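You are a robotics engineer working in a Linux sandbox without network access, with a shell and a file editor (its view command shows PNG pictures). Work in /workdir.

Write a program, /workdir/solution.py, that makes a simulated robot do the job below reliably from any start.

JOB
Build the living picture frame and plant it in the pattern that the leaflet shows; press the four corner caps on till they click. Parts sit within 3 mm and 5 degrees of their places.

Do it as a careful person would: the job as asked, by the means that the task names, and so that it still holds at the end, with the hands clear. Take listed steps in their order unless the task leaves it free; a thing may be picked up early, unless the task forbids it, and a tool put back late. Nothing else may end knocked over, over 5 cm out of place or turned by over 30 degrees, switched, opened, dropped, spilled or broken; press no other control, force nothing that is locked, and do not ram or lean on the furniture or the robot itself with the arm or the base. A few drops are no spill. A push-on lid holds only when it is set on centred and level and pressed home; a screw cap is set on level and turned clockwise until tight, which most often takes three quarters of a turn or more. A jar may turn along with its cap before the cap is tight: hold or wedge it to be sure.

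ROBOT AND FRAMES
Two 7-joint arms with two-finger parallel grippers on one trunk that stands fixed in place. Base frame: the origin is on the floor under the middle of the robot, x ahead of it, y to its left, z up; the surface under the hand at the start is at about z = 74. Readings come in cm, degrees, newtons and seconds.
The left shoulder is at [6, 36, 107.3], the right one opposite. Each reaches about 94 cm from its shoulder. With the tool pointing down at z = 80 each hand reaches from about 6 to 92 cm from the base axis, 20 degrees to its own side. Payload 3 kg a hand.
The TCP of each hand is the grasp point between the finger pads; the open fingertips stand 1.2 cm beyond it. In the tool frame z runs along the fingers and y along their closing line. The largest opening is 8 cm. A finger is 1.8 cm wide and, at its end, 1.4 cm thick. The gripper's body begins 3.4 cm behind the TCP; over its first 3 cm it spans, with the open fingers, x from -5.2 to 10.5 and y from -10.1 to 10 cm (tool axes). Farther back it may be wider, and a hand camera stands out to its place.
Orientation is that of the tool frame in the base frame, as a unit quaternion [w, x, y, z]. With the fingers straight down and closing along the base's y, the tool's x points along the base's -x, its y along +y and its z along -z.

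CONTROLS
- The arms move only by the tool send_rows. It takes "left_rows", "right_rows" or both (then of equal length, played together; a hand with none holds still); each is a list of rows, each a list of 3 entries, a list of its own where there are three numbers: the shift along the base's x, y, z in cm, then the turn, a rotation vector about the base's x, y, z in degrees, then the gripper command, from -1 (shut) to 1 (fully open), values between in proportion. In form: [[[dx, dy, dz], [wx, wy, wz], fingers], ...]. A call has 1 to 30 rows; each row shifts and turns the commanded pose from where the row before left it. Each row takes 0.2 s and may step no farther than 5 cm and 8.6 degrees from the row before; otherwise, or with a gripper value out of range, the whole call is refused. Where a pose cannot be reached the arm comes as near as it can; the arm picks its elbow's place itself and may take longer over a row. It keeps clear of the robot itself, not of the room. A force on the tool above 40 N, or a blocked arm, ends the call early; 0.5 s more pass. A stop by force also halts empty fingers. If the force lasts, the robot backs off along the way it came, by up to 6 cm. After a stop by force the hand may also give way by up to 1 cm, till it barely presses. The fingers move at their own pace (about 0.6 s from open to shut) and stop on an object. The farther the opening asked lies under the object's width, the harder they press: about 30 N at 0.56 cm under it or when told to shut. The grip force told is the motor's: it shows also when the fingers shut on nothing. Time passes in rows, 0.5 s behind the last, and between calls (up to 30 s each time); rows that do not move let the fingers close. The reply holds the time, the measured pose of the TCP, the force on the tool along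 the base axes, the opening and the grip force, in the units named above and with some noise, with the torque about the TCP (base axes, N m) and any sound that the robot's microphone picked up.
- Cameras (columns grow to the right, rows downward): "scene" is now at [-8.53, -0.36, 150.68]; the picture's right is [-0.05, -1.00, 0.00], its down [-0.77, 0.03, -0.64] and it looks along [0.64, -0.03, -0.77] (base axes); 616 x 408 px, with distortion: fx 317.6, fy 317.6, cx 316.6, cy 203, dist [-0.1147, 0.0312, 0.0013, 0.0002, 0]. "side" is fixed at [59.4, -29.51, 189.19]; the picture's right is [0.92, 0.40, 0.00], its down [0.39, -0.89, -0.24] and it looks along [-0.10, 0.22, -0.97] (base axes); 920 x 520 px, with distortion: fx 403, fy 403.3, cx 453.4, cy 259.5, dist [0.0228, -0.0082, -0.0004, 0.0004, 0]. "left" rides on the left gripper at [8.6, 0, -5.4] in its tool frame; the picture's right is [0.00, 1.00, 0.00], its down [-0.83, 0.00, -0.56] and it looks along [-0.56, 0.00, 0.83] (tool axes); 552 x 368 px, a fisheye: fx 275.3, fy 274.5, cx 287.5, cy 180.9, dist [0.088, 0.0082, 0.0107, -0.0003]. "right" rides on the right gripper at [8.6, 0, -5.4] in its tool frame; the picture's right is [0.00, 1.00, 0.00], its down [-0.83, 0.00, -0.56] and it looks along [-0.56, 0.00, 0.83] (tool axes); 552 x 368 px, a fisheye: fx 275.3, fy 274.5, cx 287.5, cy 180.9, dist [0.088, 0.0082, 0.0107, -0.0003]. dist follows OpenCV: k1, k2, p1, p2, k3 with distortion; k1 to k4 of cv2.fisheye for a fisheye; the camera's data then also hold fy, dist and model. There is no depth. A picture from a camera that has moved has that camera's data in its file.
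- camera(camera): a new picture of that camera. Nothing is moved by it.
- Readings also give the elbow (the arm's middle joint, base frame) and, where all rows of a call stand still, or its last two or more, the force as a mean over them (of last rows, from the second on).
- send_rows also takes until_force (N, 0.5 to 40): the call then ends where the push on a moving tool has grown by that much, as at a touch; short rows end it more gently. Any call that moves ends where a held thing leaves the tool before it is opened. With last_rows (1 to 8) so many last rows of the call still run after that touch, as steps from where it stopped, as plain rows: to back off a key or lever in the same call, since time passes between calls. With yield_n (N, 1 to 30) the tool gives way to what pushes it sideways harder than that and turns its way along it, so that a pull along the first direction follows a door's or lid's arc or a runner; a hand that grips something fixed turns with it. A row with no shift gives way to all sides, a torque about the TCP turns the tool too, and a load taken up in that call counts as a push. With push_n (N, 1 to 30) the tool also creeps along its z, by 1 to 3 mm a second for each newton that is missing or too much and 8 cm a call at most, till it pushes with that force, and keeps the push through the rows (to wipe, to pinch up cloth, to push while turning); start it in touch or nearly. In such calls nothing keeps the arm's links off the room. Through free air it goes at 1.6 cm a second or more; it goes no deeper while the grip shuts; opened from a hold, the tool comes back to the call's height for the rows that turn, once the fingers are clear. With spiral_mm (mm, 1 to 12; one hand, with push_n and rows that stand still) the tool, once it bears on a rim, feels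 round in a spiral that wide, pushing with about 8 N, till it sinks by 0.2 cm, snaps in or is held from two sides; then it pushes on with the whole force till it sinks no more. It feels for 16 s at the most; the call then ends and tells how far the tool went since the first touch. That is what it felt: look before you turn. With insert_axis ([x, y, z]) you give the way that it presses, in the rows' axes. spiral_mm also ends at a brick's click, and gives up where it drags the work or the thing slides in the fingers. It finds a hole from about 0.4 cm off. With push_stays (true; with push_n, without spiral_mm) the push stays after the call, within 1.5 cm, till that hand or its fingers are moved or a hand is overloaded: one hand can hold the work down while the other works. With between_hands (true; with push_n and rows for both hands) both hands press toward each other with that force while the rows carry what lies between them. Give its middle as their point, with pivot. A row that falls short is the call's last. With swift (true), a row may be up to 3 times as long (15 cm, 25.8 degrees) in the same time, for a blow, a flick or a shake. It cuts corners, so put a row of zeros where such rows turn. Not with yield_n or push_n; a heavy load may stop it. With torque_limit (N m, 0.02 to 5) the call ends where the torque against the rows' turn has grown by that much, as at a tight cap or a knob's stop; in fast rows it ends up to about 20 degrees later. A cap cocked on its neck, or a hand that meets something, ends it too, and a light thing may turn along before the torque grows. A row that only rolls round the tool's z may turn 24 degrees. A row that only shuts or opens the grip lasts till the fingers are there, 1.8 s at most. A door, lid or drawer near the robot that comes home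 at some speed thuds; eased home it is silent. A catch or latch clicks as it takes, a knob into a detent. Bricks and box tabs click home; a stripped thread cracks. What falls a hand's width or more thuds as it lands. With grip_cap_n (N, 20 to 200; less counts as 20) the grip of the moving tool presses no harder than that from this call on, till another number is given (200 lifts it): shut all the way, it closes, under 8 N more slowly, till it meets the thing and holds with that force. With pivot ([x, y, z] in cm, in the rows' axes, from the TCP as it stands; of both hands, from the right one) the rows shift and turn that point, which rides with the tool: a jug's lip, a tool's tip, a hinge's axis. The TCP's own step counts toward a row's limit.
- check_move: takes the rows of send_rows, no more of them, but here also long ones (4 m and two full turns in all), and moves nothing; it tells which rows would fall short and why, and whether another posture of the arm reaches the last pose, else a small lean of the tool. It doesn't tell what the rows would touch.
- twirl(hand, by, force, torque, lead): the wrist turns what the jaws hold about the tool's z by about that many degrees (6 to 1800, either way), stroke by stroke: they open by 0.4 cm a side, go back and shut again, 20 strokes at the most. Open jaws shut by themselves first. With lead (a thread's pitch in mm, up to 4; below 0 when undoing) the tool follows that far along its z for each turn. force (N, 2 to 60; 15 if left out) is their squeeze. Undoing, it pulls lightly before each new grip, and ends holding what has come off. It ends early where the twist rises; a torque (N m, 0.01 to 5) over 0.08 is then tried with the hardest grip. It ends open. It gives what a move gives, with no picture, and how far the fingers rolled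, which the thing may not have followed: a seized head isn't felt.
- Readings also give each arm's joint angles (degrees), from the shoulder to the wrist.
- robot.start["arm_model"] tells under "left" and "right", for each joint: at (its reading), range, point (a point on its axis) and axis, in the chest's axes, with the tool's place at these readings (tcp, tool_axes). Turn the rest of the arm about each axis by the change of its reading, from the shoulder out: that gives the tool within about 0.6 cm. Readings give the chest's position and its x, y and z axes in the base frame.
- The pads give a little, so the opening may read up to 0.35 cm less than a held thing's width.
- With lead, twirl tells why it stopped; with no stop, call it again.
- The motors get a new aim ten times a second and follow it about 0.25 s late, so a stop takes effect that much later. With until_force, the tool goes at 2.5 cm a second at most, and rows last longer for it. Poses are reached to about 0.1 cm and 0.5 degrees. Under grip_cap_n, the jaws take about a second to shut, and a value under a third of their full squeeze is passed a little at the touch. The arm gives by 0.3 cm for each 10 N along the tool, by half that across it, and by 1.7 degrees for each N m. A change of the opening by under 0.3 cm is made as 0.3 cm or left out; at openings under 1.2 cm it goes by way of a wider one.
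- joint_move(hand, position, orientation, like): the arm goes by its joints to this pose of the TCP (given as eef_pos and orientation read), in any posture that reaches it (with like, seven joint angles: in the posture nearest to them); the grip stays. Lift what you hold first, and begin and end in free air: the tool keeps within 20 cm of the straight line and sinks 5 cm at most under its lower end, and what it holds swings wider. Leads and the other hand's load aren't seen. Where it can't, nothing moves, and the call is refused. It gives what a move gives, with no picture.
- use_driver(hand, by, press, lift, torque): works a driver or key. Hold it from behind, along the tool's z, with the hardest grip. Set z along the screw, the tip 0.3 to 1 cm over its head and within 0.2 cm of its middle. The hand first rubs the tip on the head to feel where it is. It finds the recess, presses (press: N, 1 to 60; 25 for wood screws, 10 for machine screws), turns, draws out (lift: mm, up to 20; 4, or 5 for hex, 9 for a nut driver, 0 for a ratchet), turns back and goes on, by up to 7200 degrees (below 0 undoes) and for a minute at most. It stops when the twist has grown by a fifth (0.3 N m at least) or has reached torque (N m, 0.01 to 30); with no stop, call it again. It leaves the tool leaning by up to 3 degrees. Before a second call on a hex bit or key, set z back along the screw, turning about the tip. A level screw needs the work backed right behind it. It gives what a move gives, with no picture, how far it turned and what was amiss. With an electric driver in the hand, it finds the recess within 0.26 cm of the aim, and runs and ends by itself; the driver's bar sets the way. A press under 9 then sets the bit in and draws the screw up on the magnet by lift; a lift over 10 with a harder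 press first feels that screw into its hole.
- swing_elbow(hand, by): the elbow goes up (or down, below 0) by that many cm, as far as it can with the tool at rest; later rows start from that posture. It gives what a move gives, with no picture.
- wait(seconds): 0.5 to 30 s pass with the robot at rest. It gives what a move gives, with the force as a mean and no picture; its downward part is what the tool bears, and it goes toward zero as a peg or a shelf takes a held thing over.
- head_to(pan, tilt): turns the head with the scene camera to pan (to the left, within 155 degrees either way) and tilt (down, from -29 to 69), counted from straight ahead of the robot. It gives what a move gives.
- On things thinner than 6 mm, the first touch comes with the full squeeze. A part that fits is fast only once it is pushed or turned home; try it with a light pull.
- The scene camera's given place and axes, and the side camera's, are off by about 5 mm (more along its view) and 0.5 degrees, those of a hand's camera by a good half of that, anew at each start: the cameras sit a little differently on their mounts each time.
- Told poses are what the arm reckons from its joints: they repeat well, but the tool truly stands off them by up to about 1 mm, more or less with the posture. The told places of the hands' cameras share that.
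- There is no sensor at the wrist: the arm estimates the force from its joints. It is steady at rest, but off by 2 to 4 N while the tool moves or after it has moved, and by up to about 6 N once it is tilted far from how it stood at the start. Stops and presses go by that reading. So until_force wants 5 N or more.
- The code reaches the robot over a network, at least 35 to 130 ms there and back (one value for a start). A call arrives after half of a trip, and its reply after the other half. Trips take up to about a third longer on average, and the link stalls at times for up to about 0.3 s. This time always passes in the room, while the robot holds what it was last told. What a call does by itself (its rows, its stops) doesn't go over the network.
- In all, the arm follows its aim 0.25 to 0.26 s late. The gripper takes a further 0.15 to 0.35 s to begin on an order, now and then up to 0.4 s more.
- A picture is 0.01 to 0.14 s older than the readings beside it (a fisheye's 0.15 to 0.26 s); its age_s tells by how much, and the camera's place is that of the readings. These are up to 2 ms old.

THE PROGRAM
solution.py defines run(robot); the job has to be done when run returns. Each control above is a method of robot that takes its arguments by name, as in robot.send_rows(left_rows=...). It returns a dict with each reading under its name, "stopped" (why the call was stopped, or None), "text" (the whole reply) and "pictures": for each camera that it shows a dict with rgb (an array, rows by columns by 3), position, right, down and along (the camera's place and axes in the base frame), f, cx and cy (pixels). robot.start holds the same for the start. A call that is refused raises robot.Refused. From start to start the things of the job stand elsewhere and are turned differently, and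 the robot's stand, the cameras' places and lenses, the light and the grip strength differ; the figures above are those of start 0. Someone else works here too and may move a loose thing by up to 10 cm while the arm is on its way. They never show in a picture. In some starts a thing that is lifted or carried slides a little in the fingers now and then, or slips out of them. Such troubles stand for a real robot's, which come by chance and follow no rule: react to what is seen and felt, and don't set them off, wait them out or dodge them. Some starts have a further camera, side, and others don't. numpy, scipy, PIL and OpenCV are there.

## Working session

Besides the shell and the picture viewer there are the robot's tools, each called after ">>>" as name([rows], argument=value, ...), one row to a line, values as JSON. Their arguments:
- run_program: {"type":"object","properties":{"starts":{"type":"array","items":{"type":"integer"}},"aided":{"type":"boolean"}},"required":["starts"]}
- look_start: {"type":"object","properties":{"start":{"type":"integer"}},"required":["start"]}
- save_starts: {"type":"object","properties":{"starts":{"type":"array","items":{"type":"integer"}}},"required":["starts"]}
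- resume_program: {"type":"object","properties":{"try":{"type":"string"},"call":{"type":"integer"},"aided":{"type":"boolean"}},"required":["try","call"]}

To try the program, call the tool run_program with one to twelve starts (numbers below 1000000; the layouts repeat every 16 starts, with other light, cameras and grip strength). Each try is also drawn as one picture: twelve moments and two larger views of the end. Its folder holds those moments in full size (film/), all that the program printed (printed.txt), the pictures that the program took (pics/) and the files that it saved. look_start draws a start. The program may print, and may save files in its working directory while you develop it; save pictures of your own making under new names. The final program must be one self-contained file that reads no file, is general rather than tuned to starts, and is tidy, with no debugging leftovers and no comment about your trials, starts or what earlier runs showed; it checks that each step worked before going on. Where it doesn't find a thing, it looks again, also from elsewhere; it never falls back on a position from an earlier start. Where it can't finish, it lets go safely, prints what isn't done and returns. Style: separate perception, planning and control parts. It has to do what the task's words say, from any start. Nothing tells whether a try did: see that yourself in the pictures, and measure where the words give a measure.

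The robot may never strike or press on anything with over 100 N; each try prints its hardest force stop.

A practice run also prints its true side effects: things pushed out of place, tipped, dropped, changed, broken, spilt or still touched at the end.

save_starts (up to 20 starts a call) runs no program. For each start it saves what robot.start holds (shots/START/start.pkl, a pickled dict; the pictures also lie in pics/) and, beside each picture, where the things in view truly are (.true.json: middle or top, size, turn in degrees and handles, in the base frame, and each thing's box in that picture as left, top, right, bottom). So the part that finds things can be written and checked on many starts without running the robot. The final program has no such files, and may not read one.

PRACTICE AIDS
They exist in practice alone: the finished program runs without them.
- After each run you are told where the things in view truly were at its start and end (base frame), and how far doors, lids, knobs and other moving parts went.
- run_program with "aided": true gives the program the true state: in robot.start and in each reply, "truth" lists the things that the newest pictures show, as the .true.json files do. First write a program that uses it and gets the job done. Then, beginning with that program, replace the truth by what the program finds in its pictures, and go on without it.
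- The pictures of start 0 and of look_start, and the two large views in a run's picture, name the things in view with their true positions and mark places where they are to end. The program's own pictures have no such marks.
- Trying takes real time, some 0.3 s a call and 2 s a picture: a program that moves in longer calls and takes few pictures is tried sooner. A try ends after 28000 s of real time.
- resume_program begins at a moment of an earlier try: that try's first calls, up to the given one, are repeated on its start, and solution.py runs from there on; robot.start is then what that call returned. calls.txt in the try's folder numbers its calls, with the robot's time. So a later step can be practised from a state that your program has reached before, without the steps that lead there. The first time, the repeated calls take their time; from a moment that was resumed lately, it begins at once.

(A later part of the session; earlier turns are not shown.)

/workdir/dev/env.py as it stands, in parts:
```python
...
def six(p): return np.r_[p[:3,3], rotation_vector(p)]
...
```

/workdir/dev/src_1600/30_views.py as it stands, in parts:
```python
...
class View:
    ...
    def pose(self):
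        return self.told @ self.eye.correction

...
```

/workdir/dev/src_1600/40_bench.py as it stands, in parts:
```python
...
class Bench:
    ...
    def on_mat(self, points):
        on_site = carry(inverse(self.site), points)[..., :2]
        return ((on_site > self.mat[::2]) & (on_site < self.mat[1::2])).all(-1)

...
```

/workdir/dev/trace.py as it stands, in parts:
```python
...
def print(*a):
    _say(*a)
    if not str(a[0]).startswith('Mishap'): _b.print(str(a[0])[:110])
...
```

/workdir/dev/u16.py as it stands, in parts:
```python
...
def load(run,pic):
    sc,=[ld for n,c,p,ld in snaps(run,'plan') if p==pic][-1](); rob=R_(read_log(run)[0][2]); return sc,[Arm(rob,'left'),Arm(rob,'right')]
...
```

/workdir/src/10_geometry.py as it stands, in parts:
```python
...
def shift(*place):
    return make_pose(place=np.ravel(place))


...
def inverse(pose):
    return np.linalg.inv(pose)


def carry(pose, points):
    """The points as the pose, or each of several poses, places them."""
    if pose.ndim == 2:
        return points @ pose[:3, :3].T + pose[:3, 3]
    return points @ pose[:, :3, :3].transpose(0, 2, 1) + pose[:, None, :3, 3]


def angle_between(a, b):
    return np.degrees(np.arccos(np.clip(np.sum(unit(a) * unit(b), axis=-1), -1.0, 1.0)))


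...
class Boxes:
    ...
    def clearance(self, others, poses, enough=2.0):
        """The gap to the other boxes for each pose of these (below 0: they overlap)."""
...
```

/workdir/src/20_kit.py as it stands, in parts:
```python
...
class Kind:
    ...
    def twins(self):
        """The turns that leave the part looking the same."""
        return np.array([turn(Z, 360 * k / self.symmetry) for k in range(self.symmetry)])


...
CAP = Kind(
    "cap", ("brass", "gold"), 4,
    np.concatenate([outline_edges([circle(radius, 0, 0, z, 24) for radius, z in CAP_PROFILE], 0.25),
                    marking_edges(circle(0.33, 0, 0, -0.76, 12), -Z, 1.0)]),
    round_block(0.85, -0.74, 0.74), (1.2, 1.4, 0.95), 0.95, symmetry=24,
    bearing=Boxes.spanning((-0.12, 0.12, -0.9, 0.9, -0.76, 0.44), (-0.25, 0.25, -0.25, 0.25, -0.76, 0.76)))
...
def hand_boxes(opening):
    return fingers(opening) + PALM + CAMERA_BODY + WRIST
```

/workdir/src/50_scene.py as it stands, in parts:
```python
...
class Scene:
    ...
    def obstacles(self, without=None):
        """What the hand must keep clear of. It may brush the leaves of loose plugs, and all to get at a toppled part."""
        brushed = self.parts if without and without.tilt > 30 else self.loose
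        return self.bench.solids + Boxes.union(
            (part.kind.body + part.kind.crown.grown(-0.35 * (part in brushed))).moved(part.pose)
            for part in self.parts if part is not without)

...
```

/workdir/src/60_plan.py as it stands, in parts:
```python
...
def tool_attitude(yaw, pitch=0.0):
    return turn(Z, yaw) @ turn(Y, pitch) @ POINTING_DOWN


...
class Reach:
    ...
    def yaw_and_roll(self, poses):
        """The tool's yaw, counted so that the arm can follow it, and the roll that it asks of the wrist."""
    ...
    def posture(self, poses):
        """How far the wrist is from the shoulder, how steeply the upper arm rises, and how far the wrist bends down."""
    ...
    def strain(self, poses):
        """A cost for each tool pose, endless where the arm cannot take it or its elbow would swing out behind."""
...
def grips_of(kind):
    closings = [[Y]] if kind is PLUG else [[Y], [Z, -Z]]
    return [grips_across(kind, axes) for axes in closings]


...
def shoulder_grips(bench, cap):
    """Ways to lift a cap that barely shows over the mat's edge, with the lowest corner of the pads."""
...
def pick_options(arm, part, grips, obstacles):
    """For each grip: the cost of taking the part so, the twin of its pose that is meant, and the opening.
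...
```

```bash
cd /workdir; ls runs | tail -30; cat dev/tr.sh; cat dev/ex12.py; cat dev/u16.py; cat dev/trace.py
```

```text
033_start65
033_start66
033_start68
033_start70
033_start72
034_start67
034_start71
034_start74
034_start75
034_start76
034_start77
034_start78
034_start80
035_start0
036_start81
036_start82
036_start83
036_start84
036_start85
036_start86
036_start87
036_start88
037_start85
037_start89
037_start90
037_start91
037_start92
037_start93
037_start94
037_start95
#!/bin/bash
# usage: tr.sh run from_call to_call [width]
awk -v a=$2 -v b=$3 '{n=substr($1,2)+0; if(n>=a&&n<=b) print}' /workdir/runs/$1/trace.txt | sed -e 's/of the board//; s/the commanded pose.*//; s/  */ /g; s/-0\. /0 /g; s/0\. /0 /g; s/ p\([0-9]*\) [0-9]*s\]/ p\1]/' | cut -c1-${4:-150}
_rng = None; _left = {}; _armed = [False]
_follow, _put = Arm.follow, Hands.put_in
def _put_in(self, arm, slot, goal):
    _armed[0] = self.bench.board if _left.get(slot.kind) and _rng.random() < _left[slot.kind] / max(len(self.scene.open_slots), 1) * 1.3 else None
    try: return _put(self, arm, slot, goal)
    finally: _armed[0] = None
def _follow2(self, path, stride=STRIDE):
    if self.load and _armed[0] is not None and _armed[0] is not False and len(path) > 5:
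        loc = carry(inverse(_armed[0]), (path @ inverse(self.grasp))[:, :3, 3])
        over = np.flatnonzero((np.abs(loc[:, 0]) < 7.5) & (np.abs(loc[:, 1]) < 13.3))
        if len(over):
            i = max(int(_rng.choice(over)), 1); part = self.load; _left[part.kind] -= 1; _armed[0] = None
            _follow(self, path[:i + 1], stride); w = self.width
            self.load = None; self.set_opening(min(w + 2, 8)); self.settle()
            _say('INJECT', part.kind.name, part.plant, loc[i])
            raise Mishap('dropped on purpose', part.place, part)
    return _follow(self, path, stride)
Arm.follow, Hands.put_in = _follow2, _put_in
_run0 = _run
def _run(robot):
    global _rng
    _rng = np.random.default_rng(int(abs(robot.start['left_eef_pos'][0]) * 1000))
    _left.update({PLUG: 2})
    _run0(robot)
TRIES_PER_SLOT = 10
_plan0 = plan_next
def plan_next(*a):
    if _R.t > 2300: raise Unfinished('time is up')
    return _plan0(*a)

_land = landing_error; _n = [0]
def landing_error(*a):
    r = _land(*a); _n[0] += 1
    if _rng.random() < .22: _say('INJECT off'); return (.3, 0)
    return r
"""re-plan at plan snaps: run:pic"""
from env import *
import sys
class R_:
    def __init__(s,st): s.start=st
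def leg(l, part):
    a, b, r = l.tool_at(part), l.goal @ l.grasp, l.arm.reach
    return f'{l.arm.name[0]} w{l.grips.width:.1f} c{l.cost:.1f} o{l.opening:.1f} k{l.skew:.0f} g{l.grasp[:3,3].round(1).tolist()} tilt {angle_between(a[:3,2],-Z):.0f}>{angle_between(b[:3,2],-Z):.0f} goal t{Part(PLUG,l.goal).tilt:.0f}'
def load(run,pic):
    sc,=[ld for n,c,p,ld in snaps(run,'plan') if p==pic][-1](); rob=R_(read_log(run)[0][2]); return sc,[Arm(rob,'left'),Arm(rob,'right')]
if __name__=='__main__':
  for a in sys.argv[1:]:
    run,pic=a.split(':'); sc,arms=load(run,int(pic)); t0=time.time(); pl=plan_next(sc,arms)
    print(a,None if pl is None else (type(pl).__name__,pl.part.plant,pl.part.kind.name,round(pl.part.tilt),pl.slot is not None,[leg(l,pl.part) for l in getattr(pl,'legs',[])]),'%.0fs'%(time.time()-t0),flush=True)
# ---- development tracer (never part of the final file)
import pickle as _pickle, time as _time, resource as _resource, traceback as _traceback
np.set_printoptions(precision=2, suppress=True, linewidth=200)
class _Logged:
    def __init__(s, robot):
        s.r, s.start, s.Refused, s.n, s.pics, s.t, s.truth = robot, robot.start, robot.Refused, 0, 0, 0.0, None
        s.f = open('log.pkl', 'wb') if 'REPLAY' not in globals() else None
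        s.dump(('start', {}, robot.start))
    def dump(s, e):
        r = {k: v for k, v in e[2].items() if k != 'text'}; r['text'] = '\n'.join(l for l in e[2].get('text', '').splitlines() if 'heard' in l or e[0] == 'check_move')
        if 'pictures' in r: r['pictures'] = {c: {k: v for k, v in p.items() if k != 'rgb'} for c, p in r['pictures'].items()}
        if s.f: _pickle.dump((e[0], e[1], r), s.f); s.f.flush()
    def __getattr__(s, name):
        def call(**kw):
            r = getattr(s.r, name)(**kw); s.n += 1; s.pics += name == 'camera'; s.t = r.get('time', s.t)
            if name == 'camera': s.truth = r.get('truth')
            s.dump((name, kw, r))
            if 'spiral_mm' in kw: _say('  spiral', r.get('stopped'), [l for l in r['text'].splitlines() if not l.startswith(('left_', 'right_', 'chest', 'head', 'time'))])
            heard = [l for l in r.get('text', '').splitlines() if 'heard' in l]
            if heard or (r.get('stopped') and 'as much as was asked' not in r['stopped']): _say('!!', heard, r.get('stopped'))
            return r
        return call
_R = None; _J = None
import builtins as _b, sys as _sys
_out = open('trace.txt', 'w') if 'REPLAY' not in globals() else _sys.stdout
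def _say(*a): _b.print('[%d p%d %.0fs]' % (_R.n, _R.pics, _R.t), *a, file=_out, flush=True)
def print(*a):
    _say(*a)
    if not str(a[0]).startswith('Mishap'): _b.print(str(a[0])[:110])
def _six(p): return np.r_[p[:3, 3], rotation_vector(p)]
class _P(_pickle.Pickler):
    def persistent_id(s, o):
        if isinstance(o, type) and o in (Scene, Bench, Part, Slot, Boxes): return ('class', o.__name__)
        if isinstance(o, Kind): return ('kind', o.name)
        if isinstance(o, View): return ('view', o.pic, o.args, o.eye.correction.tolist(), o.eye.mat_colour.tolist())
_snaps = open('snaps.pkl', 'wb')
def _keep(name, *a):
    import io; b = io.BytesIO(); _P(b).dump(a); _pickle.dump((name, _R.n, _R.pics, b.getvalue()), _snaps); _snaps.flush()
def _wrap(owner, name, before=None, after=None):
    get, put = (owner.get, owner.__setitem__) if isinstance(owner, dict) else (lambda n: getattr(owner, n), lambda n, v: setattr(owner, n, v))
    f = get(name)
    def g(*a, **k):
        t = _time.process_time(); b = before(*a, **k) if before else None
        r = f(*a, **k)
        if after: after(r, b, _time.process_time() - t, *a, **k)
        return r
    put(name, g)
def _leg(l, part):
    a, b, r = l.tool_at(part), l.goal @ l.grasp, l.arm.reach
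    return f'{l.arm.name[0]} c{l.cost:.1f} o{l.opening:.1f} k{l.skew:.0f} g{l.grasp[:3,3].round(1).tolist()} yaw {r.yaw_and_roll(a)[0]:.0f}>{r.yaw_and_roll(b)[0]:.0f} tilt {angle_between(a[:3,2],-Z):.0f}>{angle_between(b[:3,2],-Z):.0f}'
def _part(p): return f'{p.plant} {p.kind.name} {p.place.round(1).tolist()} t{p.tilt:.0f}'.strip()
_G = globals()
_wrap(_G, 'calibrate_on_board', after=lambda r, b, t, g, v, **k: _say('cal', None if r is None else _six(r), _six(v[0].eye.correction), len(v)))
_wrap(_G, 'measure_mat', after=lambda r, *a: _say('mat', r))
_wrap(_G, 'read_pattern', after=lambda r, *a: _say('pattern', r))
def _plan(r): return [None] if r is None else [_part(r.part), '->', r.slot, *([_leg(l, r.part) for l in r.legs] if isinstance(r, Transfer) else ['PRESS'])]
_wrap(_G, 'plan_next', after=lambda r, b, t, *a: _say('PLAN %.1fs' % t, *_plan(r)))
_wrap(_G, 'plan_next', lambda s, arms: _keep('plan', s))
def _tag(v, b, t, a): v.pic, v.args = _R.pics, (a.pose[:3, 3].tolist(), a.width)
_wrap(Arm, 'look', after=_tag)
for _n in ('search', 'track', 'track_held', 'board_in', 'board_among', 'examine', 'stranger_near'): _wrap(Scene, _n, lambda *a, _n=_n: _keep(_n, *a))
_wrap(Scene, 'board_among', after=lambda r, b, t, s, v, bd: _say('  among %.1fs' % t, None if r is None else _six(inverse(bd) @ r)[[0, 1, 5]]))
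_wrap(Scene, 'search', lambda s, *a: list(s.parts), lambda r, b, t, s, *a: _say('search %.1fs' % t, 'dropped', [_part(p) for p in b if p not in s.parts], 'new', [_part(p) for p in s.parts if p not in b], 'missing', [k.name for k in KINDS if s.missing(k)], 'MB', _resource.getrusage(0).ru_maxrss // 1024))
_wrap(Scene, 'track', lambda s, p, *a: p.pose, lambda r, b, t, s, p, v, *a: _say('  track', r, _six(inverse(b) @ p.pose), 'sup %.2f' % agreement(p.kind, p.pose, [v], s.blockers(p))))
_wrap(Scene, 'track_held', lambda s, p, *a: p.pose, lambda r, b, t, s, p, v, bl, *u: _say('  held', _six(inverse(v.tool) @ p.pose @ inverse(b) @ v.tool), 'sup %.2f' % agreement(p.kind, p.pose, [v], bl.grown(-.05))))
_wrap(Scene, 'board_in', after=lambda r, b, t, s, v, bd, u=Boxes(): _say('  board', None if r is None else _six(inverse(bd) @ r)[[0, 1, 5]], '%.2f' % agreement(s.assembly, bd if r is None else r, v, u + boxes_of(p for p in s.parts if p in s.loose or not p.kind.is_slat).grown(.25)), _six(inverse(s.bench.site) @ s.bench.board)[[0, 1, 5]]))
_wrap(Scene, 'examine', after=lambda r, b, t, s, slot, p, v, bd: _say('  examine', r, len(v), (p.pose - bd @ slot.pose)[:3, 3], np.array(slot.misfit(bd, p.pose))))
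_wrap(Arm, 'take_hold', after=lambda r, b, t, a, p, w: _say('  hold %.2f' % a.width))
_wrap(Hands, 'line_up', after=lambda r, b, t, h, a, *x: _say('  lined', (a.load.pose - r)[:2, 3], rotation_vector(a.load.pose @ inverse(r))))
_wrap(Hands, 'lower_into', after=lambda r, b, t, h, a, g, *x, **k: _say('  rise %.2f' % a.rise_over(g), (a.load.pose - g)[:2, 3], 'F', a.force))
_wrap(_G, 'speck_drift', after=lambda r, *a: _say('  drift %.1f' % r))
_wrap(_G, 'landing_error', after=lambda r, *a: _say('  landed %.2f %d' % r))
_wrap(Job, 'plan_replanting', lambda j: [str(s) for s in j.scene.open_slots if s.kind is PLUG and s.part], lambda r, b, t, j: b and _say('REPLANT %.1fs' % t, b, *_plan(r)))
_wrap(Arm, 'unwind', after=lambda r, b, t, a, g: _say('  unwind', a.name, a.winding))
_wrap(Arm, 'raise_elbow', lambda a: a.winding, lambda r, b, t, a: _say('  elbow', a.name, b, a.winding))
_wrap(Hands, 'touch_board', after=lambda r, *a: _say('touch', r))
_run = run
def run(robot):
    global _R
    _R = _Logged(robot)
    try:
        _run(_R)
        if 'truth' in robot.start: _R.camera(camera='scene')
    except Exception as e:
        _say(_traceback.format_exc()); _b.print('CRASH', repr(e)[:150])
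    finally: _say('END cpu %.0f' % _time.process_time(), 'MB', _resource.getrusage(0).ru_maxrss // 1024)
```

```bash
cd /workdir; for s in 89 93; do echo == $s; grep -n -v "^\s*$" runs/037_start$s/printed.txt | cut -c1-190 | tail -70; done
```

```text
== 89
1:Stopped, because no way was found to put in the blue plug at x -2.9, y -2.9 of the board. Not in place: blue p
== 93
1:Stopped, because no way was found to put in the blue plug at x 2.9, y 2.9 of the board. Not in place: blue plu
```

```bash
cd /workdir; for s in 89 93; do echo == $s; grep -E "PLAN|Mishap|INJECT|search|!!" runs/037_start$s/trace.txt | sed -e 's/of the board//; s/the commanded pose.*//; s/  */ /g' | cut -c1-210 | tail -32; done
```

```text
== 89
[790 p136 1343s] PLAN 0.2s purple plug [60.0, -14.4, 76.4] t0 -> purple plug at x -2.9, y -8.7 r c0.8 o6.7 k0 g[-0.0, -0.0, 1.8] yaw 45>-0 tilt 0>0
[818 p141 1387s] PLAN 2.5s green plug [71.8, 15.2, 77.0] t86 -> None l c6.4 o6.7 k0 g[0.0, 1.4, 0.8] yaw -91>-135 tilt 26>30
[855 p147 1452s] search 6.5s dropped [] new ['green plug [59.4, 0.9, 76.4] t0'] missing [] MB 1549
[855 p147 1452s] PLAN 0.3s green plug [59.4, 0.9, 76.4] t0 -> green plug at x -2.9, y 8.7 l c2.4 o6.7 k0 g[-0.0, -0.0, 1.8] yaw -48>-90 tilt 0>0
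[882 p152 1500s] PLAN 2.5s None
[898 p156 1527s] search 2.9s dropped [] new ['blue plug [82.6, 15.4, 77.0] t85'] missing [] MB 1549
[910 p160 1548s] search 0.3s dropped [] new [] missing [] MB 1549
[910 p160 1548s] PLAN 2.4s None
[923 p164 1573s] search 6.9s dropped [] new ['blue plug [82.6, 15.4, 77.0] t85'] missing [] MB 1549
[937 p168 1598s] search 0.4s dropped [] new [] missing [] MB 1549
[937 p168 1598s] PLAN 2.7s None
[951 p172 1626s] search 6.5s dropped [] new ['blue plug [82.5, 15.4, 77.1] t85'] missing [] MB 1549
[963 p176 1648s] search 0.4s dropped [] new [] missing [] MB 1549
[963 p176 1648s] PLAN 2.7s None
[975 p180 1675s] search 3.0s dropped [] new ['blue plug [82.6, 15.4, 77.0] t85'] missing [] MB 1549
[987 p184 1696s] search 0.4s dropped [] new [] missing [] MB 1549
[987 p184 1696s] PLAN 2.5s None
[999 p188 1723s] search 2.3s dropped [] new ['blue plug [82.6, 15.4, 77.0] t85'] missing [] MB 1549
[1011 p192 1743s] search 0.5s dropped [] new [] missing [] MB 1549
[1011 p192 1743s] PLAN 2.6s None
[1024 p196 1771s] search 7.3s dropped [] new ['blue plug [82.6, 15.4, 77.0] t85'] missing [] MB 1549
[1037 p200 1796s] search 0.4s dropped [] new [] missing [] MB 1549
[1037 p200 1796s] PLAN 2.4s None
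[1049 p204 1820s] search 7.6s dropped [] new ['blue plug [82.6, 15.4, 77.0] t85'] missing [] MB 1549
[1062 p208 1845s] search 0.5s dropped [] new [] missing [] MB 1549
[1062 p208 1845s] PLAN 2.7s None
[1074 p212 1871s] search 2.7s dropped [] new ['blue plug [82.6, 15.4, 77.0] t85'] missing [] MB 1549
[1088 p216 1894s] search 0.3s dropped [] new [] missing [] MB 1549
[1088 p216 1894s] PLAN 2.5s None
[1100 p220 1920s] search 2.6s dropped [] new ['blue plug [82.6, 15.4, 77.0] t85'] missing [] MB 1549
[1115 p224 1944s] search 0.4s dropped [] new [] missing [] MB 1549
[1115 p224 1944s] PLAN 2.7s None
== 93
[462 p76 765s] search 0.7s dropped [] new ['purple plug [55.3, 9.3, 77.5] t0'] missing [] MB 281
[462 p76 765s] REPLANT 33.9s ['purple plug at x 2.9, y 8.7 '] purple plug [55.3, 9.3, 77.5] t0 -> None l c13.3 o5.9 k0 g[-0.0, -0.0, 3.9] yaw -15>-45 tilt 0>0
[497 p83 845s] search 6.1s dropped [] new ['purple plug [39.8, 1.6, 76.3] t0'] missing [] MB 1477
[497 p83 845s] PLAN 0.4s purple plug [39.8, 1.6, 76.3] t0 -> purple plug at x 2.9, y 8.7 l c0.7 o6.7 k0 g[-0.0, 0.0, 1.8] yaw -30>-1 tilt 0>0
[530 p90 908s] PLAN 0.3s blue plug [64.3, 43.9, 76.4] t0 -> blue plug at x 2.9, y 2.9 l c0.8 o6.7 k0 g[-0.0, 0.0, 1.8] yaw 1>-91 tilt 0>0
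[545 p92 933s] INJECT plug blue [3.4 5.83 9.87]
[545 p92 933s] Mishap: dropped on purpose.
[559 p96 952s] search 5.8s dropped [] new ['blue plug [55.2, 3.8, 78.5] t22'] missing [] MB 1477
[559 p96 952s] PLAN 16.2s blue plug [55.2, 3.8, 78.5] t22 -> None l c13.2 o5.9 k0 g[0.1, 0.0, 3.5] yaw -79>-63 tilt 13>10
[562 p97 984s] Mishap: the plug is no longer where it was.
[578 p101 1006s] search 5.9s dropped [] new ['blue plug [55.3, 3.7, 78.3] t27'] missing [] MB 1477
[578 p101 1006s] PLAN 11.8s blue plug [55.3, 3.7, 78.3] t27 -> None l c14.2 o5.9 k0 g[0.2, -0.1, 3.9] yaw -120>-15 tilt 15>12
[581 p102 1036s] Mishap: the plug is no longer where it was.
[598 p106 1060s] search 5.5s dropped [] new ['blue plug [55.2, 4.0, 78.5] t58'] missing [] MB 1477
[598 p106 1060s] PLAN 2.7s blue plug [34.8, 43.4, 76.4] t0 -> blue plug at x 2.9, y 2.9 l c3.4 o6.7 k0 g[0.3, 0.0, 1.8] yaw 22>-91 tilt 10>10
[615 p109 1105s] Mishap: something is in the way of the blue plug at x 2.9, y 2.9 .
[633 p112 1135s] search 2.1s dropped [] new ['blue plug [50.9, 0.8, 84.6] t99'] missing [] MB 1477
[649 p116 1161s] search 11.4s dropped ['blue plug [55.2, 4.0, 78.5] t58', 'blue plug [50.9, 0.8, 84.6] t99'] new [] missing ['plug'] MB 1477
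[681 p126 1224s] search 15.5s dropped [] new [] missing ['plug'] MB 1477
[715 p136 1284s] search 10.9s dropped [] new ['blue plug [55.1, 3.9, 78.7] t54', 'blue plug [35.8, -20.4, 76.3] t0'] missing [] MB 1477
[715 p136 1284s] PLAN 3.3s blue plug [55.1, 3.9, 78.7] t54 -> None l c16.8 o5.9 k0 g[0.7, 0.1, 3.6] yaw -90>-135 tilt 0>36
[753 p142 1360s] search 5.4s dropped [] new ['blue plug [39.9, 1.8, 77.0] t86'] missing [] MB 1477
[753 p142 1360s] PLAN 0.2s blue plug [35.8, -20.4, 76.3] t0 -> blue plug at x 2.9, y 2.9 r c1.1 o6.7 k0 g[0.3, 0.0, 1.8] yaw 29>89 tilt 10>10
[786 p147 1420s] INJECT off
[787 p147 1422s] REPLANT 27.2s ['blue plug at x 2.9, y 2.9 '] blue plug [55.2, 3.6, 77.5] t0 -> None l c13.3 o5.9 k0 g[-0.0, -0.0, 3.9] yaw -45>-60 tilt 0>0
[825 p153 1513s] search 1.5s dropped [] new ['blue plug [38.0, -14.4, 76.3] t0'] missing [] MB 1477
[825 p153 1513s] PLAN 0.2s blue plug [38.0, -14.4, 76.3] t0 -> blue plug at x 2.9, y 2.9 r c0.9 o6.7 k0 g[-0.0, -0.0, 1.8] yaw 71>89 tilt 0>0
[855 p158 1554s] INJECT off
[857 p158 1557s] REPLANT 25.5s ['blue plug at x 2.9, y 2.9 '] blue plug [55.2, 3.6, 77.5] t0 -> None l c13.3 o5.9 k0 g[-0.0, -0.0, 3.9] yaw -45>-60 tilt 0>0
[893 p164 1644s] search 1.9s dropped [] new ['blue plug [38.1, -14.5, 76.3] t0'] missing [] MB 1477
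[893 p164 1644s] PLAN 0.3s blue plug [38.1, -14.5, 76.3] t0 -> blue plug at x 2.9, y 2.9 r c0.9 o6.7 k0 g[-0.0, 0.0, 1.8] yaw 72>89 tilt 0>0
[922 p169 1685s] INJECT off
```

```bash
cd /workdir; for s in 91; do echo == $s; grep -E "PLAN|Mishap|INJECT|search|!!|held|hold" runs/037_start$s/trace.txt | sed -e 's/of the board//; s/the commanded pose.*//; s/  */ /g' | cut -c1-210 | tail -42; done; cat dev/env.py dev/sv.py; cat src/40_bench.py
```

```text
== 91
[165 p36 269s] PLAN 2.4s short side [61.5, -30.0, 76.9] t0 -> short side at x 0.0, y 12.3 r c0.8 o3.3 k0 g[-0.0, 0.0, 0.9] yaw 0>0 tilt 0>0
[173 p37 285s] hold 1.96
[178 p38 293s] held [-0.02 -0.01 -0.04 0.01 -0.2 -0.07] sup 0.95
[182 p39 298s] held [ 0. -0. -0.02 0.02 -0.26 0. ] sup 0.95
[189 p40 307s] held [-0. -0. -0. 0.01 -0.15 -0.03] sup 0.96
[197 p41 317s] PLAN 1.0s short side [61.5, -35.2, 76.9] t0 -> short side at x 0.0, y -12.3 r c0.0 o4.2 k0 g[-0.0, 0.0, 0.9] yaw 0>0 tilt 0>0
[205 p42 332s] hold 1.96
[210 p43 339s] held [-0.01 -0.01 -0.04 -0.05 -0.19 -0.11] sup 0.95
[214 p44 344s] held [-0. -0. -0.02 -0.01 -0.29 -0.03] sup 0.96
[221 p45 352s] held [ 0. -0. -0.01 -0.04 -0.03 -0.01] sup 0.96
[229 p46 362s] PLAN 4.5s cap [77.6, -41.7, 75.7] t0 -> cap at x 6.4, y 12.2 r c1.5 o4.0 k0 g[-0.3, 0.1, 0.8] yaw -12>45 tilt 0>0
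[237 p47 380s] hold 1.68
[242 p48 389s] held [-0.03 -0. -0.02 0.03 -0.14 0.03] sup 0.88
[251 p48 400s] !! ['heard: snap'] None
[255 p48 405s] PLAN 3.0s cap [72.7, -37.7, 75.7] t0 -> cap at x 6.4, y -12.2 r c1.3 o4.0 k0 g[-0.0, -0.0, 0.8] yaw 5>30 tilt 0>0
[263 p49 422s] hold 1.68
[268 p50 429s] held [ 0.01 -0. -0.1 0.01 -0.58 0. ] sup 0.94
[276 p50 438s] !! ['heard: snap'] None
[280 p50 443s] PLAN 2.5s cap [62.1, -15.7, 75.7] t0 -> cap at x -6.4, y 12.2 r c3.2 o4.0 k0 g[-0.1, 0.0, 0.8] yaw -75>45 tilt 10>10
[288 p51 459s] hold 1.65
[293 p52 468s] held [-0.01 -0. -0.01 -0.08 -0.16 -0.02] sup 0.94
[301 p52 478s] !! ['heard: snap'] None
[305 p52 482s] PLAN 9.8s cap [34.9, -40.7, 74.8] t180 -> None l c17.3 o4.0 k0 g[0.0, 0.7, -1.0] yaw -192>0 tilt 50>30
[309 p52 504s] Mishap: the left arm did not get through: it fell short.
[311 p52 506s] PLAN 10.2s cap [34.9, -40.7, 74.8] t180 -> None l c19.3 o4.0 k0 g[0.0, 0.7, -1.0] yaw -192>0 tilt 50>30
[314 p52 520s] Mishap: the left arm did not get through: it fell short.
[316 p52 522s] PLAN 9.5s cap [34.9, -40.7, 74.8] t180 -> None l c21.3 o4.0 k0 g[0.0, 0.7, -1.0] yaw -192>0 tilt 50>30
[318 p52 533s] Mishap: the left arm did not get through: it fell short.
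[320 p52 536s] PLAN 10.5s cap [34.9, -40.7, 74.8] t180 -> None l c23.3 o4.0 k0 g[0.0, 0.7, -1.0] yaw -192>0 tilt 50>30
[322 p52 548s] Mishap: the left arm did not get through: it fell short.
[324 p52 550s] PLAN 10.0s cap [34.9, -40.7, 74.8] t180 -> None l c25.3 o4.0 k0 g[0.0, 0.7, -1.0] yaw -192>0 tilt 50>30
[326 p52 562s] Mishap: the left arm did not get through: it fell short.
[328 p52 564s] PLAN 10.4s cap [34.9, -40.7, 74.8] t180 -> None l c27.3 o4.0 k0 g[0.0, 0.8, -1.0] yaw -192>0 tilt 40>30
[330 p52 577s] Mishap: the left arm did not get through: it fell short.
[332 p52 579s] PLAN 9.9s cap [34.9, -40.7, 74.8] t180 -> None l c28.7 o4.0 k0 g[0.0, 0.7, -1.0] yaw -192>0 tilt 50>30
[334 p52 591s] Mishap: the left arm did not get through: it fell short.
[335 p52 593s] PLAN 10.3s cap [34.9, -40.7, 74.8] t180 -> None l c30.6 o4.0 k0 g[0.0, 0.8, -1.0] yaw -192>0 tilt 40>30
[337 p52 605s] Mishap: the left arm did not get through: it fell short.
[338 p52 606s] PLAN 10.1s cap [34.9, -40.7, 74.8] t180 -> None l c32.1 o4.0 k0 g[0.0, 0.7, -1.0] yaw -192>0 tilt 50>30
[340 p52 618s] Mishap: the left arm did not get through: it fell short.
[341 p52 620s] PLAN 11.0s cap [34.9, -40.7, 74.8] t180 -> None l c34.0 o4.0 k0 g[0.0, 0.8, -1.0] yaw -192>0 tilt 40>30
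[343 p52 633s] Mishap: the left arm did not get through: it fell short.
import os
os.environ['OMP_NUM_THREADS']='1'; os.environ['OPENBLAS_NUM_THREADS']='1'
import sys, glob, pickle, json, time
sys.path.insert(0,'/workdir/dev')
for _f in sorted(glob.glob('/workdir/src/*.py')): exec(compile(open(_f).read(), _f, 'exec'), globals())
from mont import mont
np.set_printoptions(precision=2, suppress=True, linewidth=190)
def load_view(f, eyes):
    d = pickle.load(open(f,'rb')); h,p = list(d['pictures'].items())[0]
    if h=='scene': return View(p, eyes.setdefault(h,Eye()))
    return View(p, eyes.setdefault(h,Eye()), d['last'][h+'_eef_pos'], d['last'][h+'_grip_width'])
def truth(s): return json.load(open(f'/workdir/shots/{s%16}/pics/000_scene.true.json'))['things']
def true_board(s):
    c=[t for t in truth(s) if t['name']=='long divider'][0]['centre']; return shift(c[0]+15.5,c[1],76.1)
def draw(view, items, scale=2, blockers=None, gamma=0.75):
    im = cv2.resize((255*(view.rgb[:,:,::-1]/255.)**gamma).astype(np.uint8),None,fx=scale,fy=scale,interpolation=cv2.INTER_CUBIC)
    for kind,pose in items:
        t = Trace(kind,pose,view,blockers or Boxes())
        for p,o in zip(t.pixels,t.outline): cv2.circle(im,tuple(np.round((p+.5)*scale-.5).astype(int).tolist()),1,(255,0,255) if o else (255,255,0),-1)
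    return im
def six(p): return np.r_[p[:3,3], rotation_vector(p)]
STARTS=[17,18,19,20,21,25,27,30,31]
def kind_of(name):
    return LONG_SIDE if name=='long frame side' else SHORT_SIDE if name=='short frame side' else LONG_DIVIDER if name=='long divider' else SHORT_DIVIDER if name=='short divider' else PLUG if 'plug' in name else None
def true_parts(s):
    out=[]
    for t in truth(s):
        k=kind_of(t['name'])
        if k is None: continue
        p=shift(t['centre'])@turn(Z,t['yaw'])
        if k is PLUG: p=p@shift(0,0,1.5-t['size'][2]/2)
        out.append((k,p,t['name'],t['tilt']))
    return out
def calibrated(s):
    cal=pickle.load(open('/workdir/dev/cal.pkl','rb')); eyes={'left':Eye(),'right':Eye()}
    eyes['left'].correction=cal[s,'L'][1]; eyes['right'].correction=cal[s,'R'][1]
    eyes['left'].mat_colour=cal[s,'L'][2]; eyes['right'].mat_colour=cal[s,'R'][2]
    return eyes, cal[s,'R'][0]
PAL=dict(mat=(0,90,0),table=(230,230,230),grey=(130,130,130),red=(0,0,255),pale=(0,170,255),soil=(0,0,0),brass=(255,255,0),gold=(0,255,255),green=(100,255,100),blue=(255,80,0),purple=(255,0,200))
def classmap(v): return np.uint8(np.clip(sum(v.material(m)[...,None]*PAL[m] for m in MATERIALS),0,255))
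def DEBUG(*a): pass
def perr(kind,a,b):
    d=inverse(a)@b; ang=min(np.linalg.norm(rotation_vector(d@t)) for t in kind.twins); return np.r_[b[:3,3]-a[:3,3],ang]
def png_view(f, eye, opening):
    d=json.load(open(f[:-3]+'json')); d['rgb']=cv2.imread(f)[:,:,::-1]; v=View(d,eye)
    return View(d,eye,(v.told@inverse(CAMERA_MOUNT))[:3,3],opening)
def crop(view, items, point, half=45, scale=5, blockers=None):
    im=draw(view,items,scale,blockers); c=(view.project(np.asarray(point))*scale).astype(int); h=half*scale
    im=cv2.copyMakeBorder(im,h,h,h,h,0); c=np.clip(c,0,np.array(im.shape[1::-1])-2*h); return im[c[1]:c[1]+2*h,c[0]:c[0]+2*h]
def read_log(run):
    run=run if '/' in run else glob.glob(f'/workdir/runs/{run}*')[-1]
    out=[]; f=open(run+'/log.pkl','rb')
    while True:
        try: out.append(pickle.load(f))
        except EOFError: break
    fs=sorted(glob.glob(run+'/pics/*.png'),key=lambda f:int(os.path.basename(f).split('_')[0])); fs=[f for f in fs if not os.path.basename(f).startswith('000_')]
    for n,(name,kw,r) in enumerate(out):
        for c,p in (r.get('pictures') or {}).items():
            p['file']=run+f'/pics/000_{c}.png' if n==0 else fs.pop(0) if fs else None
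    return out

import io
def snaps(run, name=None):
    """yields (name, call, pic, loader); loader() gives the call's arguments"""
    run='/workdir/runs/'+run; f=open(run+'/snaps.pkl','rb')
    fs=sorted(glob.glob(run+'/pics/*.png'),key=lambda f:int(os.path.basename(f).split('_')[0])); fs=[x for x in fs if not os.path.basename(x).startswith('000_')]
    class U(pickle.Unpickler):
        def persistent_load(s,p):
            if p[0]=='class': return globals()[p[1]]
            if p[0]=='kind': return {k.name:k for k in KINDS+(BOARD,)}[p[1]]
            e=Eye(); e.correction=np.array(p[3]); e.mat_colour=np.array(p[4]); x=fs[p[1]-1]
            d=json.load(open(x[:-3]+'json')); d['rgb']=cv2.imread(x)[:,:,::-1]; v=View(d,e,*p[2]); v.pic=p[1]; v.file=x; return v
    while True:
        try: n,c,p,b=pickle.load(f)
        except EOFError: return
        if name is None or n==name: yield n,c,p,(lambda b=b: U(io.BytesIO(b)).load())
"""sv.py run:kind:pic ... -> /tmp/a.png, the snapshot's prior pose drawn"""
from env import *
def get(run,kind,pic):
    return [ld for n,c,p,ld in snaps(run,kind) if p==pic][-1]()
if __name__=='__main__':
  ims=[]
  for a in sys.argv[1:]:
    run,kind,pic=a.split(':'); run=run if '_' in run else '020_start'+run; A=get(run,kind,int(pic)); sc=A[0]
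    if kind=='board_in':
        views,board=A[1:3]; un=A[3] if len(A)>3 else Boxes(); bl=boxes_of(p for p in sc.parts if p in sc.loose or not p.kind.is_slat).grown(.25)+un
        im=draw(views[0],[(sc.assembly,board)],2,bl)
    elif kind in('track','track_held'): im=draw(A[2],[(A[1].kind,A[1].pose)],2,sc.blockers(A[1]) if kind=='track' else Boxes())
    elif kind=='examine': im=draw(A[3][-1],[(A[1].kind,A[4]@A[1].pose)],2,sc.blockers(A[2]).grown(-.05))
    else: im=draw(A[2],[(p.kind,p.pose) for p in sc.parts],2)
    im=cv2.resize(im,None,fx=.7,fy=.7,interpolation=cv2.INTER_AREA); cv2.putText(im,a,(5,20),0,.6,(255,255,255),2); ims.append(im)
  ims+=[ims[0]*0]*(len(ims)%2)
  cv2.imwrite('/tmp/a.png',np.vstack([np.hstack(ims[i:i+2]) for i in range(0,len(ims),2)]))
# ======================================================================
# Perception: the workplace
# ======================================================================

SURFACE_HEIGHT = 74.0


def spot_board(view):
    """Rough poses of the base board, the best first: a patch of pale wood in a ring of green mat."""
    step, level = 0.5, SURFACE_HEIGHT + MAT_THICKNESS + BOARD_THICKNESS
    grid = plane_grid(shift(62, 0, level), 45, 55, step)
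    pixels = view.project(grid)
    redness = sample(view.colours(), pixels)[..., 0]
    redness = np.clip(redness - np.percentile(redness[view.frames(pixels)], 4), 0, 0.42)
    found = []
    for yaw in range(-40, 41, 5):
        x, y, _ = np.abs(np.moveaxis(plane_grid(turn(Z, -yaw), 20, 20, step), -1, 0))
        inside, ring = (x < 7) & (y < 13), (x < 11) & (y < 16.5) & ((x > 8.5) | (y > 14))
        score = cv2.filter2D(redness, -1, (inside / inside.sum() - ring / ring.sum()).astype(np.float32))
        found.append((score.max(), shift(grid.reshape(-1, 3)[score.argmax()]) @ turn(Z, yaw)))
    score, pose = max(found, key=lambda entry: entry[0])
    return pose if score > 0.17 else None


def learn_mat_colour(board, views):
    """Takes the greenest third of what lies round the board for the mat's colour in this camera."""
    points = plane_grid(board @ shift(0, 0, -BOARD_THICKNESS), 14, 20, 0.7).reshape(-1, 3)
    colours = np.concatenate([sample(colour_of(view.smooth(2.0)), view.project(points[view.shows(points)]))
                              for view in views])
    green = colours[colours[:, 0] < np.percentile(colours[:, 0], 15) + 0.08]
    views[0].eye.mat_colour = np.median(green, axis=0)


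def calibrate_on_board(guess, views, level_known=False):
    """The board's pose as this hand's camera sees it, or None; corrects the camera's mount on the way."""
    learn_mat_colour(guess, views)
    eye, results = views[0].eye, []
    for rise in (0.0,) if level_known else (0.0, -1.0, 1.0):
        eye.correction = np.eye(4)
        pose = fit_pose(BOARD, raised(guess, rise), views, (2, 2, 0.01, 0.03, 0.03, 5),
                        borders=(30, 18, 10, 6), edges=(), calibrate=True)
        pose = fit_pose(BOARD, pose, views, (1, 1, 0.01 if level_known else 1, 0.03, 0.03, 2),
                        (5, 4), (3, 2, 1.5, 1.5), calibrate=True)
        results.append((agreement(BOARD, pose, views, Boxes()), pose, eye.correction))
    score, pose, eye.correction = max(results, key=lambda entry: entry[0])
    return pose if score > 0.75 else None


def ground_picture(views, grid, *materials):
    """For each point of a grid, the mean chance over the views that it shows these materials."""
    total, count = np.zeros(grid.shape[:2]), np.zeros(grid.shape[:2])
    for view in views:
        pixels = view.project(grid)
        seen = view.frames(pixels) * sample(view.unobstructed.astype(np.float32), pixels)
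        total += seen * sample(view.material(*materials), pixels)
        count += seen
    return total / np.maximum(count, 1)


def measure_mat(board, views):
    """The mat's extent in the board's frame, as x0, x1, y0, y1."""
    step, half_x, half_y = 0.25, 45, 65
    grid = plane_grid(board @ shift(0, 0, -BOARD_THICKNESS), half_x, half_y, step)
    green = cv2.morphologyEx(np.uint8(ground_picture(views, grid, "mat", "green") > 0.4), cv2.MORPH_OPEN, np.ones((7, 7)))
    x, y = (np.flatnonzero(green.sum(axis) * step > 6) * step for axis in (1, 0))
    return np.r_[x[[0, -1]] - half_x, y[[0, -1]] - half_y] + np.tile((-step / 2, step / 2), 2)


def read_pattern(leaflet, view):
    """The plants of the leaflet's picture from above, far row first and each row from the left, or None."""
    step = 0.06
    grid = plane_grid(leaflet, LEAFLET_SIZE[1] / 2 + 2, LEAFLET_SIZE[0] / 2 + 2, step)[::-1, ::-1]
    pixels = view.project(grid)
    seen = view.frames(pixels) & (sample(view.unobstructed.astype(np.float32), pixels) > 0.5)
    drawn = np.uint8(seen & (sample(view.material("red", "pale", "soil", "brass", "gold"), pixels) > 0.5))
    outlines, _ = cv2.findContours(cv2.morphologyEx(drawn, cv2.MORPH_CLOSE, np.ones((7, 7))),
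                                   cv2.RETR_EXTERNAL, cv2.CHAIN_APPROX_SIMPLE)
    for outline in sorted(outlines, key=cv2.contourArea, reverse=True):
        left, top, width, height = cv2.boundingRect(outline)
        square_on = cv2.contourArea(cv2.convexHull(outline)) > 0.88 * width * height
        if not (square_on and width * step > 7 and 1.55 < width / height < 2.05):
            continue
        colours = sample(view.colours(), pixels)
        scale = np.array([height / 14.8, width / 26.4])
        plants = []
        for x, y in CELLS:
            row, column = np.array([top + height / 2, left + width / 2]) - scale * (x, y)
            patch = colours[int(row - scale[0]):int(row + scale[0]), int(column - scale[1]):int(column + scale[1])]
            plants.append(np.median(patch[patch[..., 2] >= np.percentile(patch[..., 2], 60)], axis=0))
        names = name_plants(plants, PLANTS * 2)
        return names if all(names) else None
    return None


def name_plants(colours, names):
    """Shares the names out among these colours of leaves, by their hue; one that suits none gets no name."""
    hues = np.array([MATERIALS[name][0][:2] for name in names]) - GREY
    misfit = angle_between((np.array(colours)[:, :2] - GREY)[:, None], hues[None])
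    return [names[column] if misfit[row, column] < 55 else "" for row, column in zip(*linear_sum_assignment(misfit))]


class Bench:
    """The base board, which may slide, and what stays in place: the mat, the table, the leaflet and the wall."""

    def __init__(self, board):
        self.board = board
        self.site = board       # where the board stood at first; the surroundings are given in this frame
        self.mat = (-25.0, 35.0, -45.0, 45.0)
        self.stands = Boxes()

    @property
    def level(self):
        return self.board[2, 3]

    @property
    def leaflet(self):
        foot = self.site @ shift(LEAFLET_GAP, 0, -BOARD_THICKNESS)
        return foot @ turn(Y, LEAFLET_LEAN - 90) @ shift(LEAFLET_SIZE[1] / 2, 0, 0)

    @property
    def screen(self):
        return Boxes([self.leaflet @ shift(0, 0, -0.3)], [(LEAFLET_SIZE[1] / 2, LEAFLET_SIZE[0] / 2, 0.3)])

    @property
    def solids(self):
        mat, table = -BOARD_THICKNESS, -BOARD_THICKNESS - MAT_THICKNESS
        trays = (-5, 60, self.mat[3] + 8, self.mat[3] + 50, table, table + 5)
        wall = (-60, 60, -80, self.mat[2] - WALL_GAP, -10, 90)
        fixed = Boxes.spanning((*self.mat, table - 3, mat), (-40, 60, -90, 90, table - 10, table), trays, wall)
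        return fixed.moved(self.site) + BOARD.solid.moved(self.board) + self.stands + self.screen

    @property
    def clutter(self):
        """The layer over the table in which a part may be, wherever it has been moved to."""
        return Boxes.spanning((-40, 60, -90, 90, -10, 5.6)).moved(self.site)

    def add_stand(self, divider):
        """Notes the four little blocks that an upright divider stands between."""
        x = 0.7 * divider.kind.half[0]
        blocks = Boxes.spanning(*[(end - 0.9, end + 0.9, -1.1, 1.1, 0, 0.9) for end in (-x, x)])
        self.stands += blocks.moved(divider.pose @ shift(0, 0, -divider.kind.half[2]))

    def on_mat(self, points):
        on_site = carry(inverse(self.site), points)[..., :2]
        return ((on_site > self.mat[::2]) & (on_site < self.mat[1::2])).all(-1)

    def ground(self, points):
        """The height of the board, the mat or the table under each point."""
        off_board = (np.abs(carry(inverse(self.board), points)[..., :2]) > BOARD.half[:2]).any(-1)
        return self.level - BOARD_THICKNESS * off_board - MAT_THICKNESS * ~self.on_mat(points)
```

```bash
cd /workdir; cat > dev/u22.py <<'E'
from u16 import *
sc,arms=load('037_start91',52)
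print('site',six(sc.bench.site),'mat',sc.bench.mat)
for p in sc.loose: print(p.kind.name,p.plant,p.place,p.tilt)
cap=[p for p in sc.loose if p.kind is CAP][0]
print(carry(inverse(sc.bench.site),cap.place), sc.bench.on_mat(cap.place))
obs=sc.obstacles(cap)
for arm in arms:
  for g in list(grips_of(CAP))+[shoulder_grips(sc.bench,cap)]:
    t0=time.time(); taking,twins,op,sk=pick_options(arm,cap,g,obs); b=taking.argmin()
    tool=cap.pose@twins[b]@g.tools[b]
    print(arm.name,g.width,len(g.tools),np.isfinite(taking).sum(),taking.min(),arm.reach.yaw_and_roll(tool)[0],angle_between(tool[:3,2],-Z),tool[:3,3],'%.1f'%(time.time()-t0))
for yaw in range(-90,181,30):
  print(yaw,[ '%.1f'%arms[1].reach.strain(shift(cap.place)@tool_attitude(yaw,p)) for p in (-30,-15,0,15,30)], np.array(arms[1].reach.posture(shift(cap.place)@tool_attitude(yaw,0))), hand_boxes(2.5).clearance(obs,(shift(cap.place+Z*1.2)@tool_attitude(yaw,0))[None]))
E
cd dev; python3 u22.py; ls ../runs/037_start91 ../runs/037_start91/pics | head -30; dev=1; grep -E "search" ../runs/037_start91/trace.txt | cut -c1-900 | head -3
```

```text
site [57.05  0.53 76.12  0.01  0.06  0.11] mat [-21.12  34.88 -44.88  44.88]
long divider  [41.52  0.5  76.81] 0.15228745913055966
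short divider  [ 44.55 -30.99  76.64] 0.07558566340572173
short divider  [ 44.56 -40.    76.6 ] 0.07105796627688572
short divider  [ 44.55 -35.49  76.63] 0.020489560692970074
plug purple [62.92 18.47 76.42] 0.007118435150691258
cap  [ 34.89 -40.67  74.75] 179.9962974749586
plug green [46.56 22.41 76.44] 0.0310239594582294
plug purple [71.65 27.9  76.45] 0.0059015097307041214
plug gold [73.05 39.03 76.46] 0.0640459749351821
plug green [40.27 39.81 76.42] 0.020494569292514482
plug blue [55.49 46.44 76.25] 21.353856740485742
plug gold [64.57 40.22 76.45] 0.05320655722113956
plug blue [48.59 43.22 76.44] 0.04310672953572795
[-22.24 -41.17  -1.38] False
left 1.76 451 4 6.743800490402368 -191.60194646384042 40.00313054286254 [ 34.11 -40.51  75.7 ] 0.4
left 1.52 60 0 inf -101.59924990061917 89.99686949778479 [ 35.64 -41.4   74.75] 0.0
left 1.76 17 0 inf -281.6098274530662 139.99802286808324 [ 34.93 -40.48  72.93] 0.0
right 1.76 451 6 2.6467960598330054 3.398869310854363 9.996464533886972 [ 34.75 -40.68  75.56] 0.6
right 1.52 60 0 inf -101.59924990061918 89.99686949778479 [ 35.64 -41.4   74.75] 0.0
right 1.76 17 0 inf 78.39017254693383 139.99802286808324 [ 34.93 -40.48  72.93] 0.0
-90 ['5.9', '5.2', '3.8', '2.1', '1.7'] [23.65 56.79 -8.29] [-0.18]
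-60 ['inf', 'inf', '3.5', '0.6', '1.5'] [23.65 56.79 -8.29] [-0.18]
-30 ['inf', 'inf', '3.4', '0.4', '1.5'] [23.65 56.79 -8.29] [-0.18]
0 ['inf', 'inf', '3.4', '0.4', '1.4'] [23.65 56.79 -8.29] [0.16]
30 ['inf', 'inf', '3.5', '0.5', '1.5'] [23.65 56.79 -8.29] [-0.18]
60 ['inf', 'inf', '3.6', '1.2', '1.6'] [23.65 56.79 -8.29] [-0.18]
90 ['2.2', '2.4', '3.9', '4.5', '3.9'] [23.65 56.79 -8.29] [-0.18]
120 ['2.5', '1.5', '4.2', 'inf', 'inf'] [23.65 56.79 -8.29] [-0.18]
150 ['2.8', '1.7', '4.7', 'inf', 'inf'] [23.65 56.79 -8.29] [-0.18]
180 ['4.4', '3.5', '6.7', 'inf', 'inf'] [23.65 56.79 -8.29] [0.16]
../runs/037_start91:
calls.txt
film
film.png
log.pkl
pics
printed.txt
snaps.pkl
solution.py
trace.txt

../runs/037_start91/pics:
000_left.json
000_left.png
000_right.json
000_right.png
000_scene.json
000_scene.png
000_side.json
000_side.png
005_left.json
005_left.png
008_left.json
008_left.png
012_left.json
012_left.png
016_left.json
016_left.png
025_left.json
025_left.png
[77 p21 109s] search 22.5s dropped [] new ['long side [55.0, -24.5, 76.9] t0', 'long side [55.1, -19.0, 76.9] t0', 'long divider [41.5, 0.5, 76.8] t0', 'short side [61.5, -35.2, 76.9] t0', 'short side [61.5, -30.0, 76.9] t0', 'short divider [44.5, -31.0, 76.6] t0', 'short divider [44.6, -40.0, 76.6] t0', 'short divider [44.6, -35.5, 76.6] t0', 'purple plug [62.9, 18.5, 76.4] t0', 'cap [77.6, -41.7, 75.7] t0', 'cap [72.7, -37.7, 75.7] t0', 'cap [34.9, -40.7, 74.8] t180', 'cap [62.1, -15.7, 75.7] t0'] missing ['plug'] MB 274
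[77 p21 109s] search 11.5s dropped [] new ['green plug [46.6, 22.4, 76.4] t0', 'purple plug [71.7, 27.9, 76.5] t0', 'gold plug [73.1, 39.0, 76.5] t0', 'green plug [40.3, 39.8, 76.4] t0', 'blue plug [55.5, 46.4, 76.3] t21', 'gold plug [64.6, 40.2, 76.5] t0', 'blue plug [48.6, 43.2, 76.4] t0'] missing [] MB 278
[133 p31 218s] search 3.0s dropped [] new ['long side [53.6, -19.2, 76.9] t0'] missing [] MB 278
```

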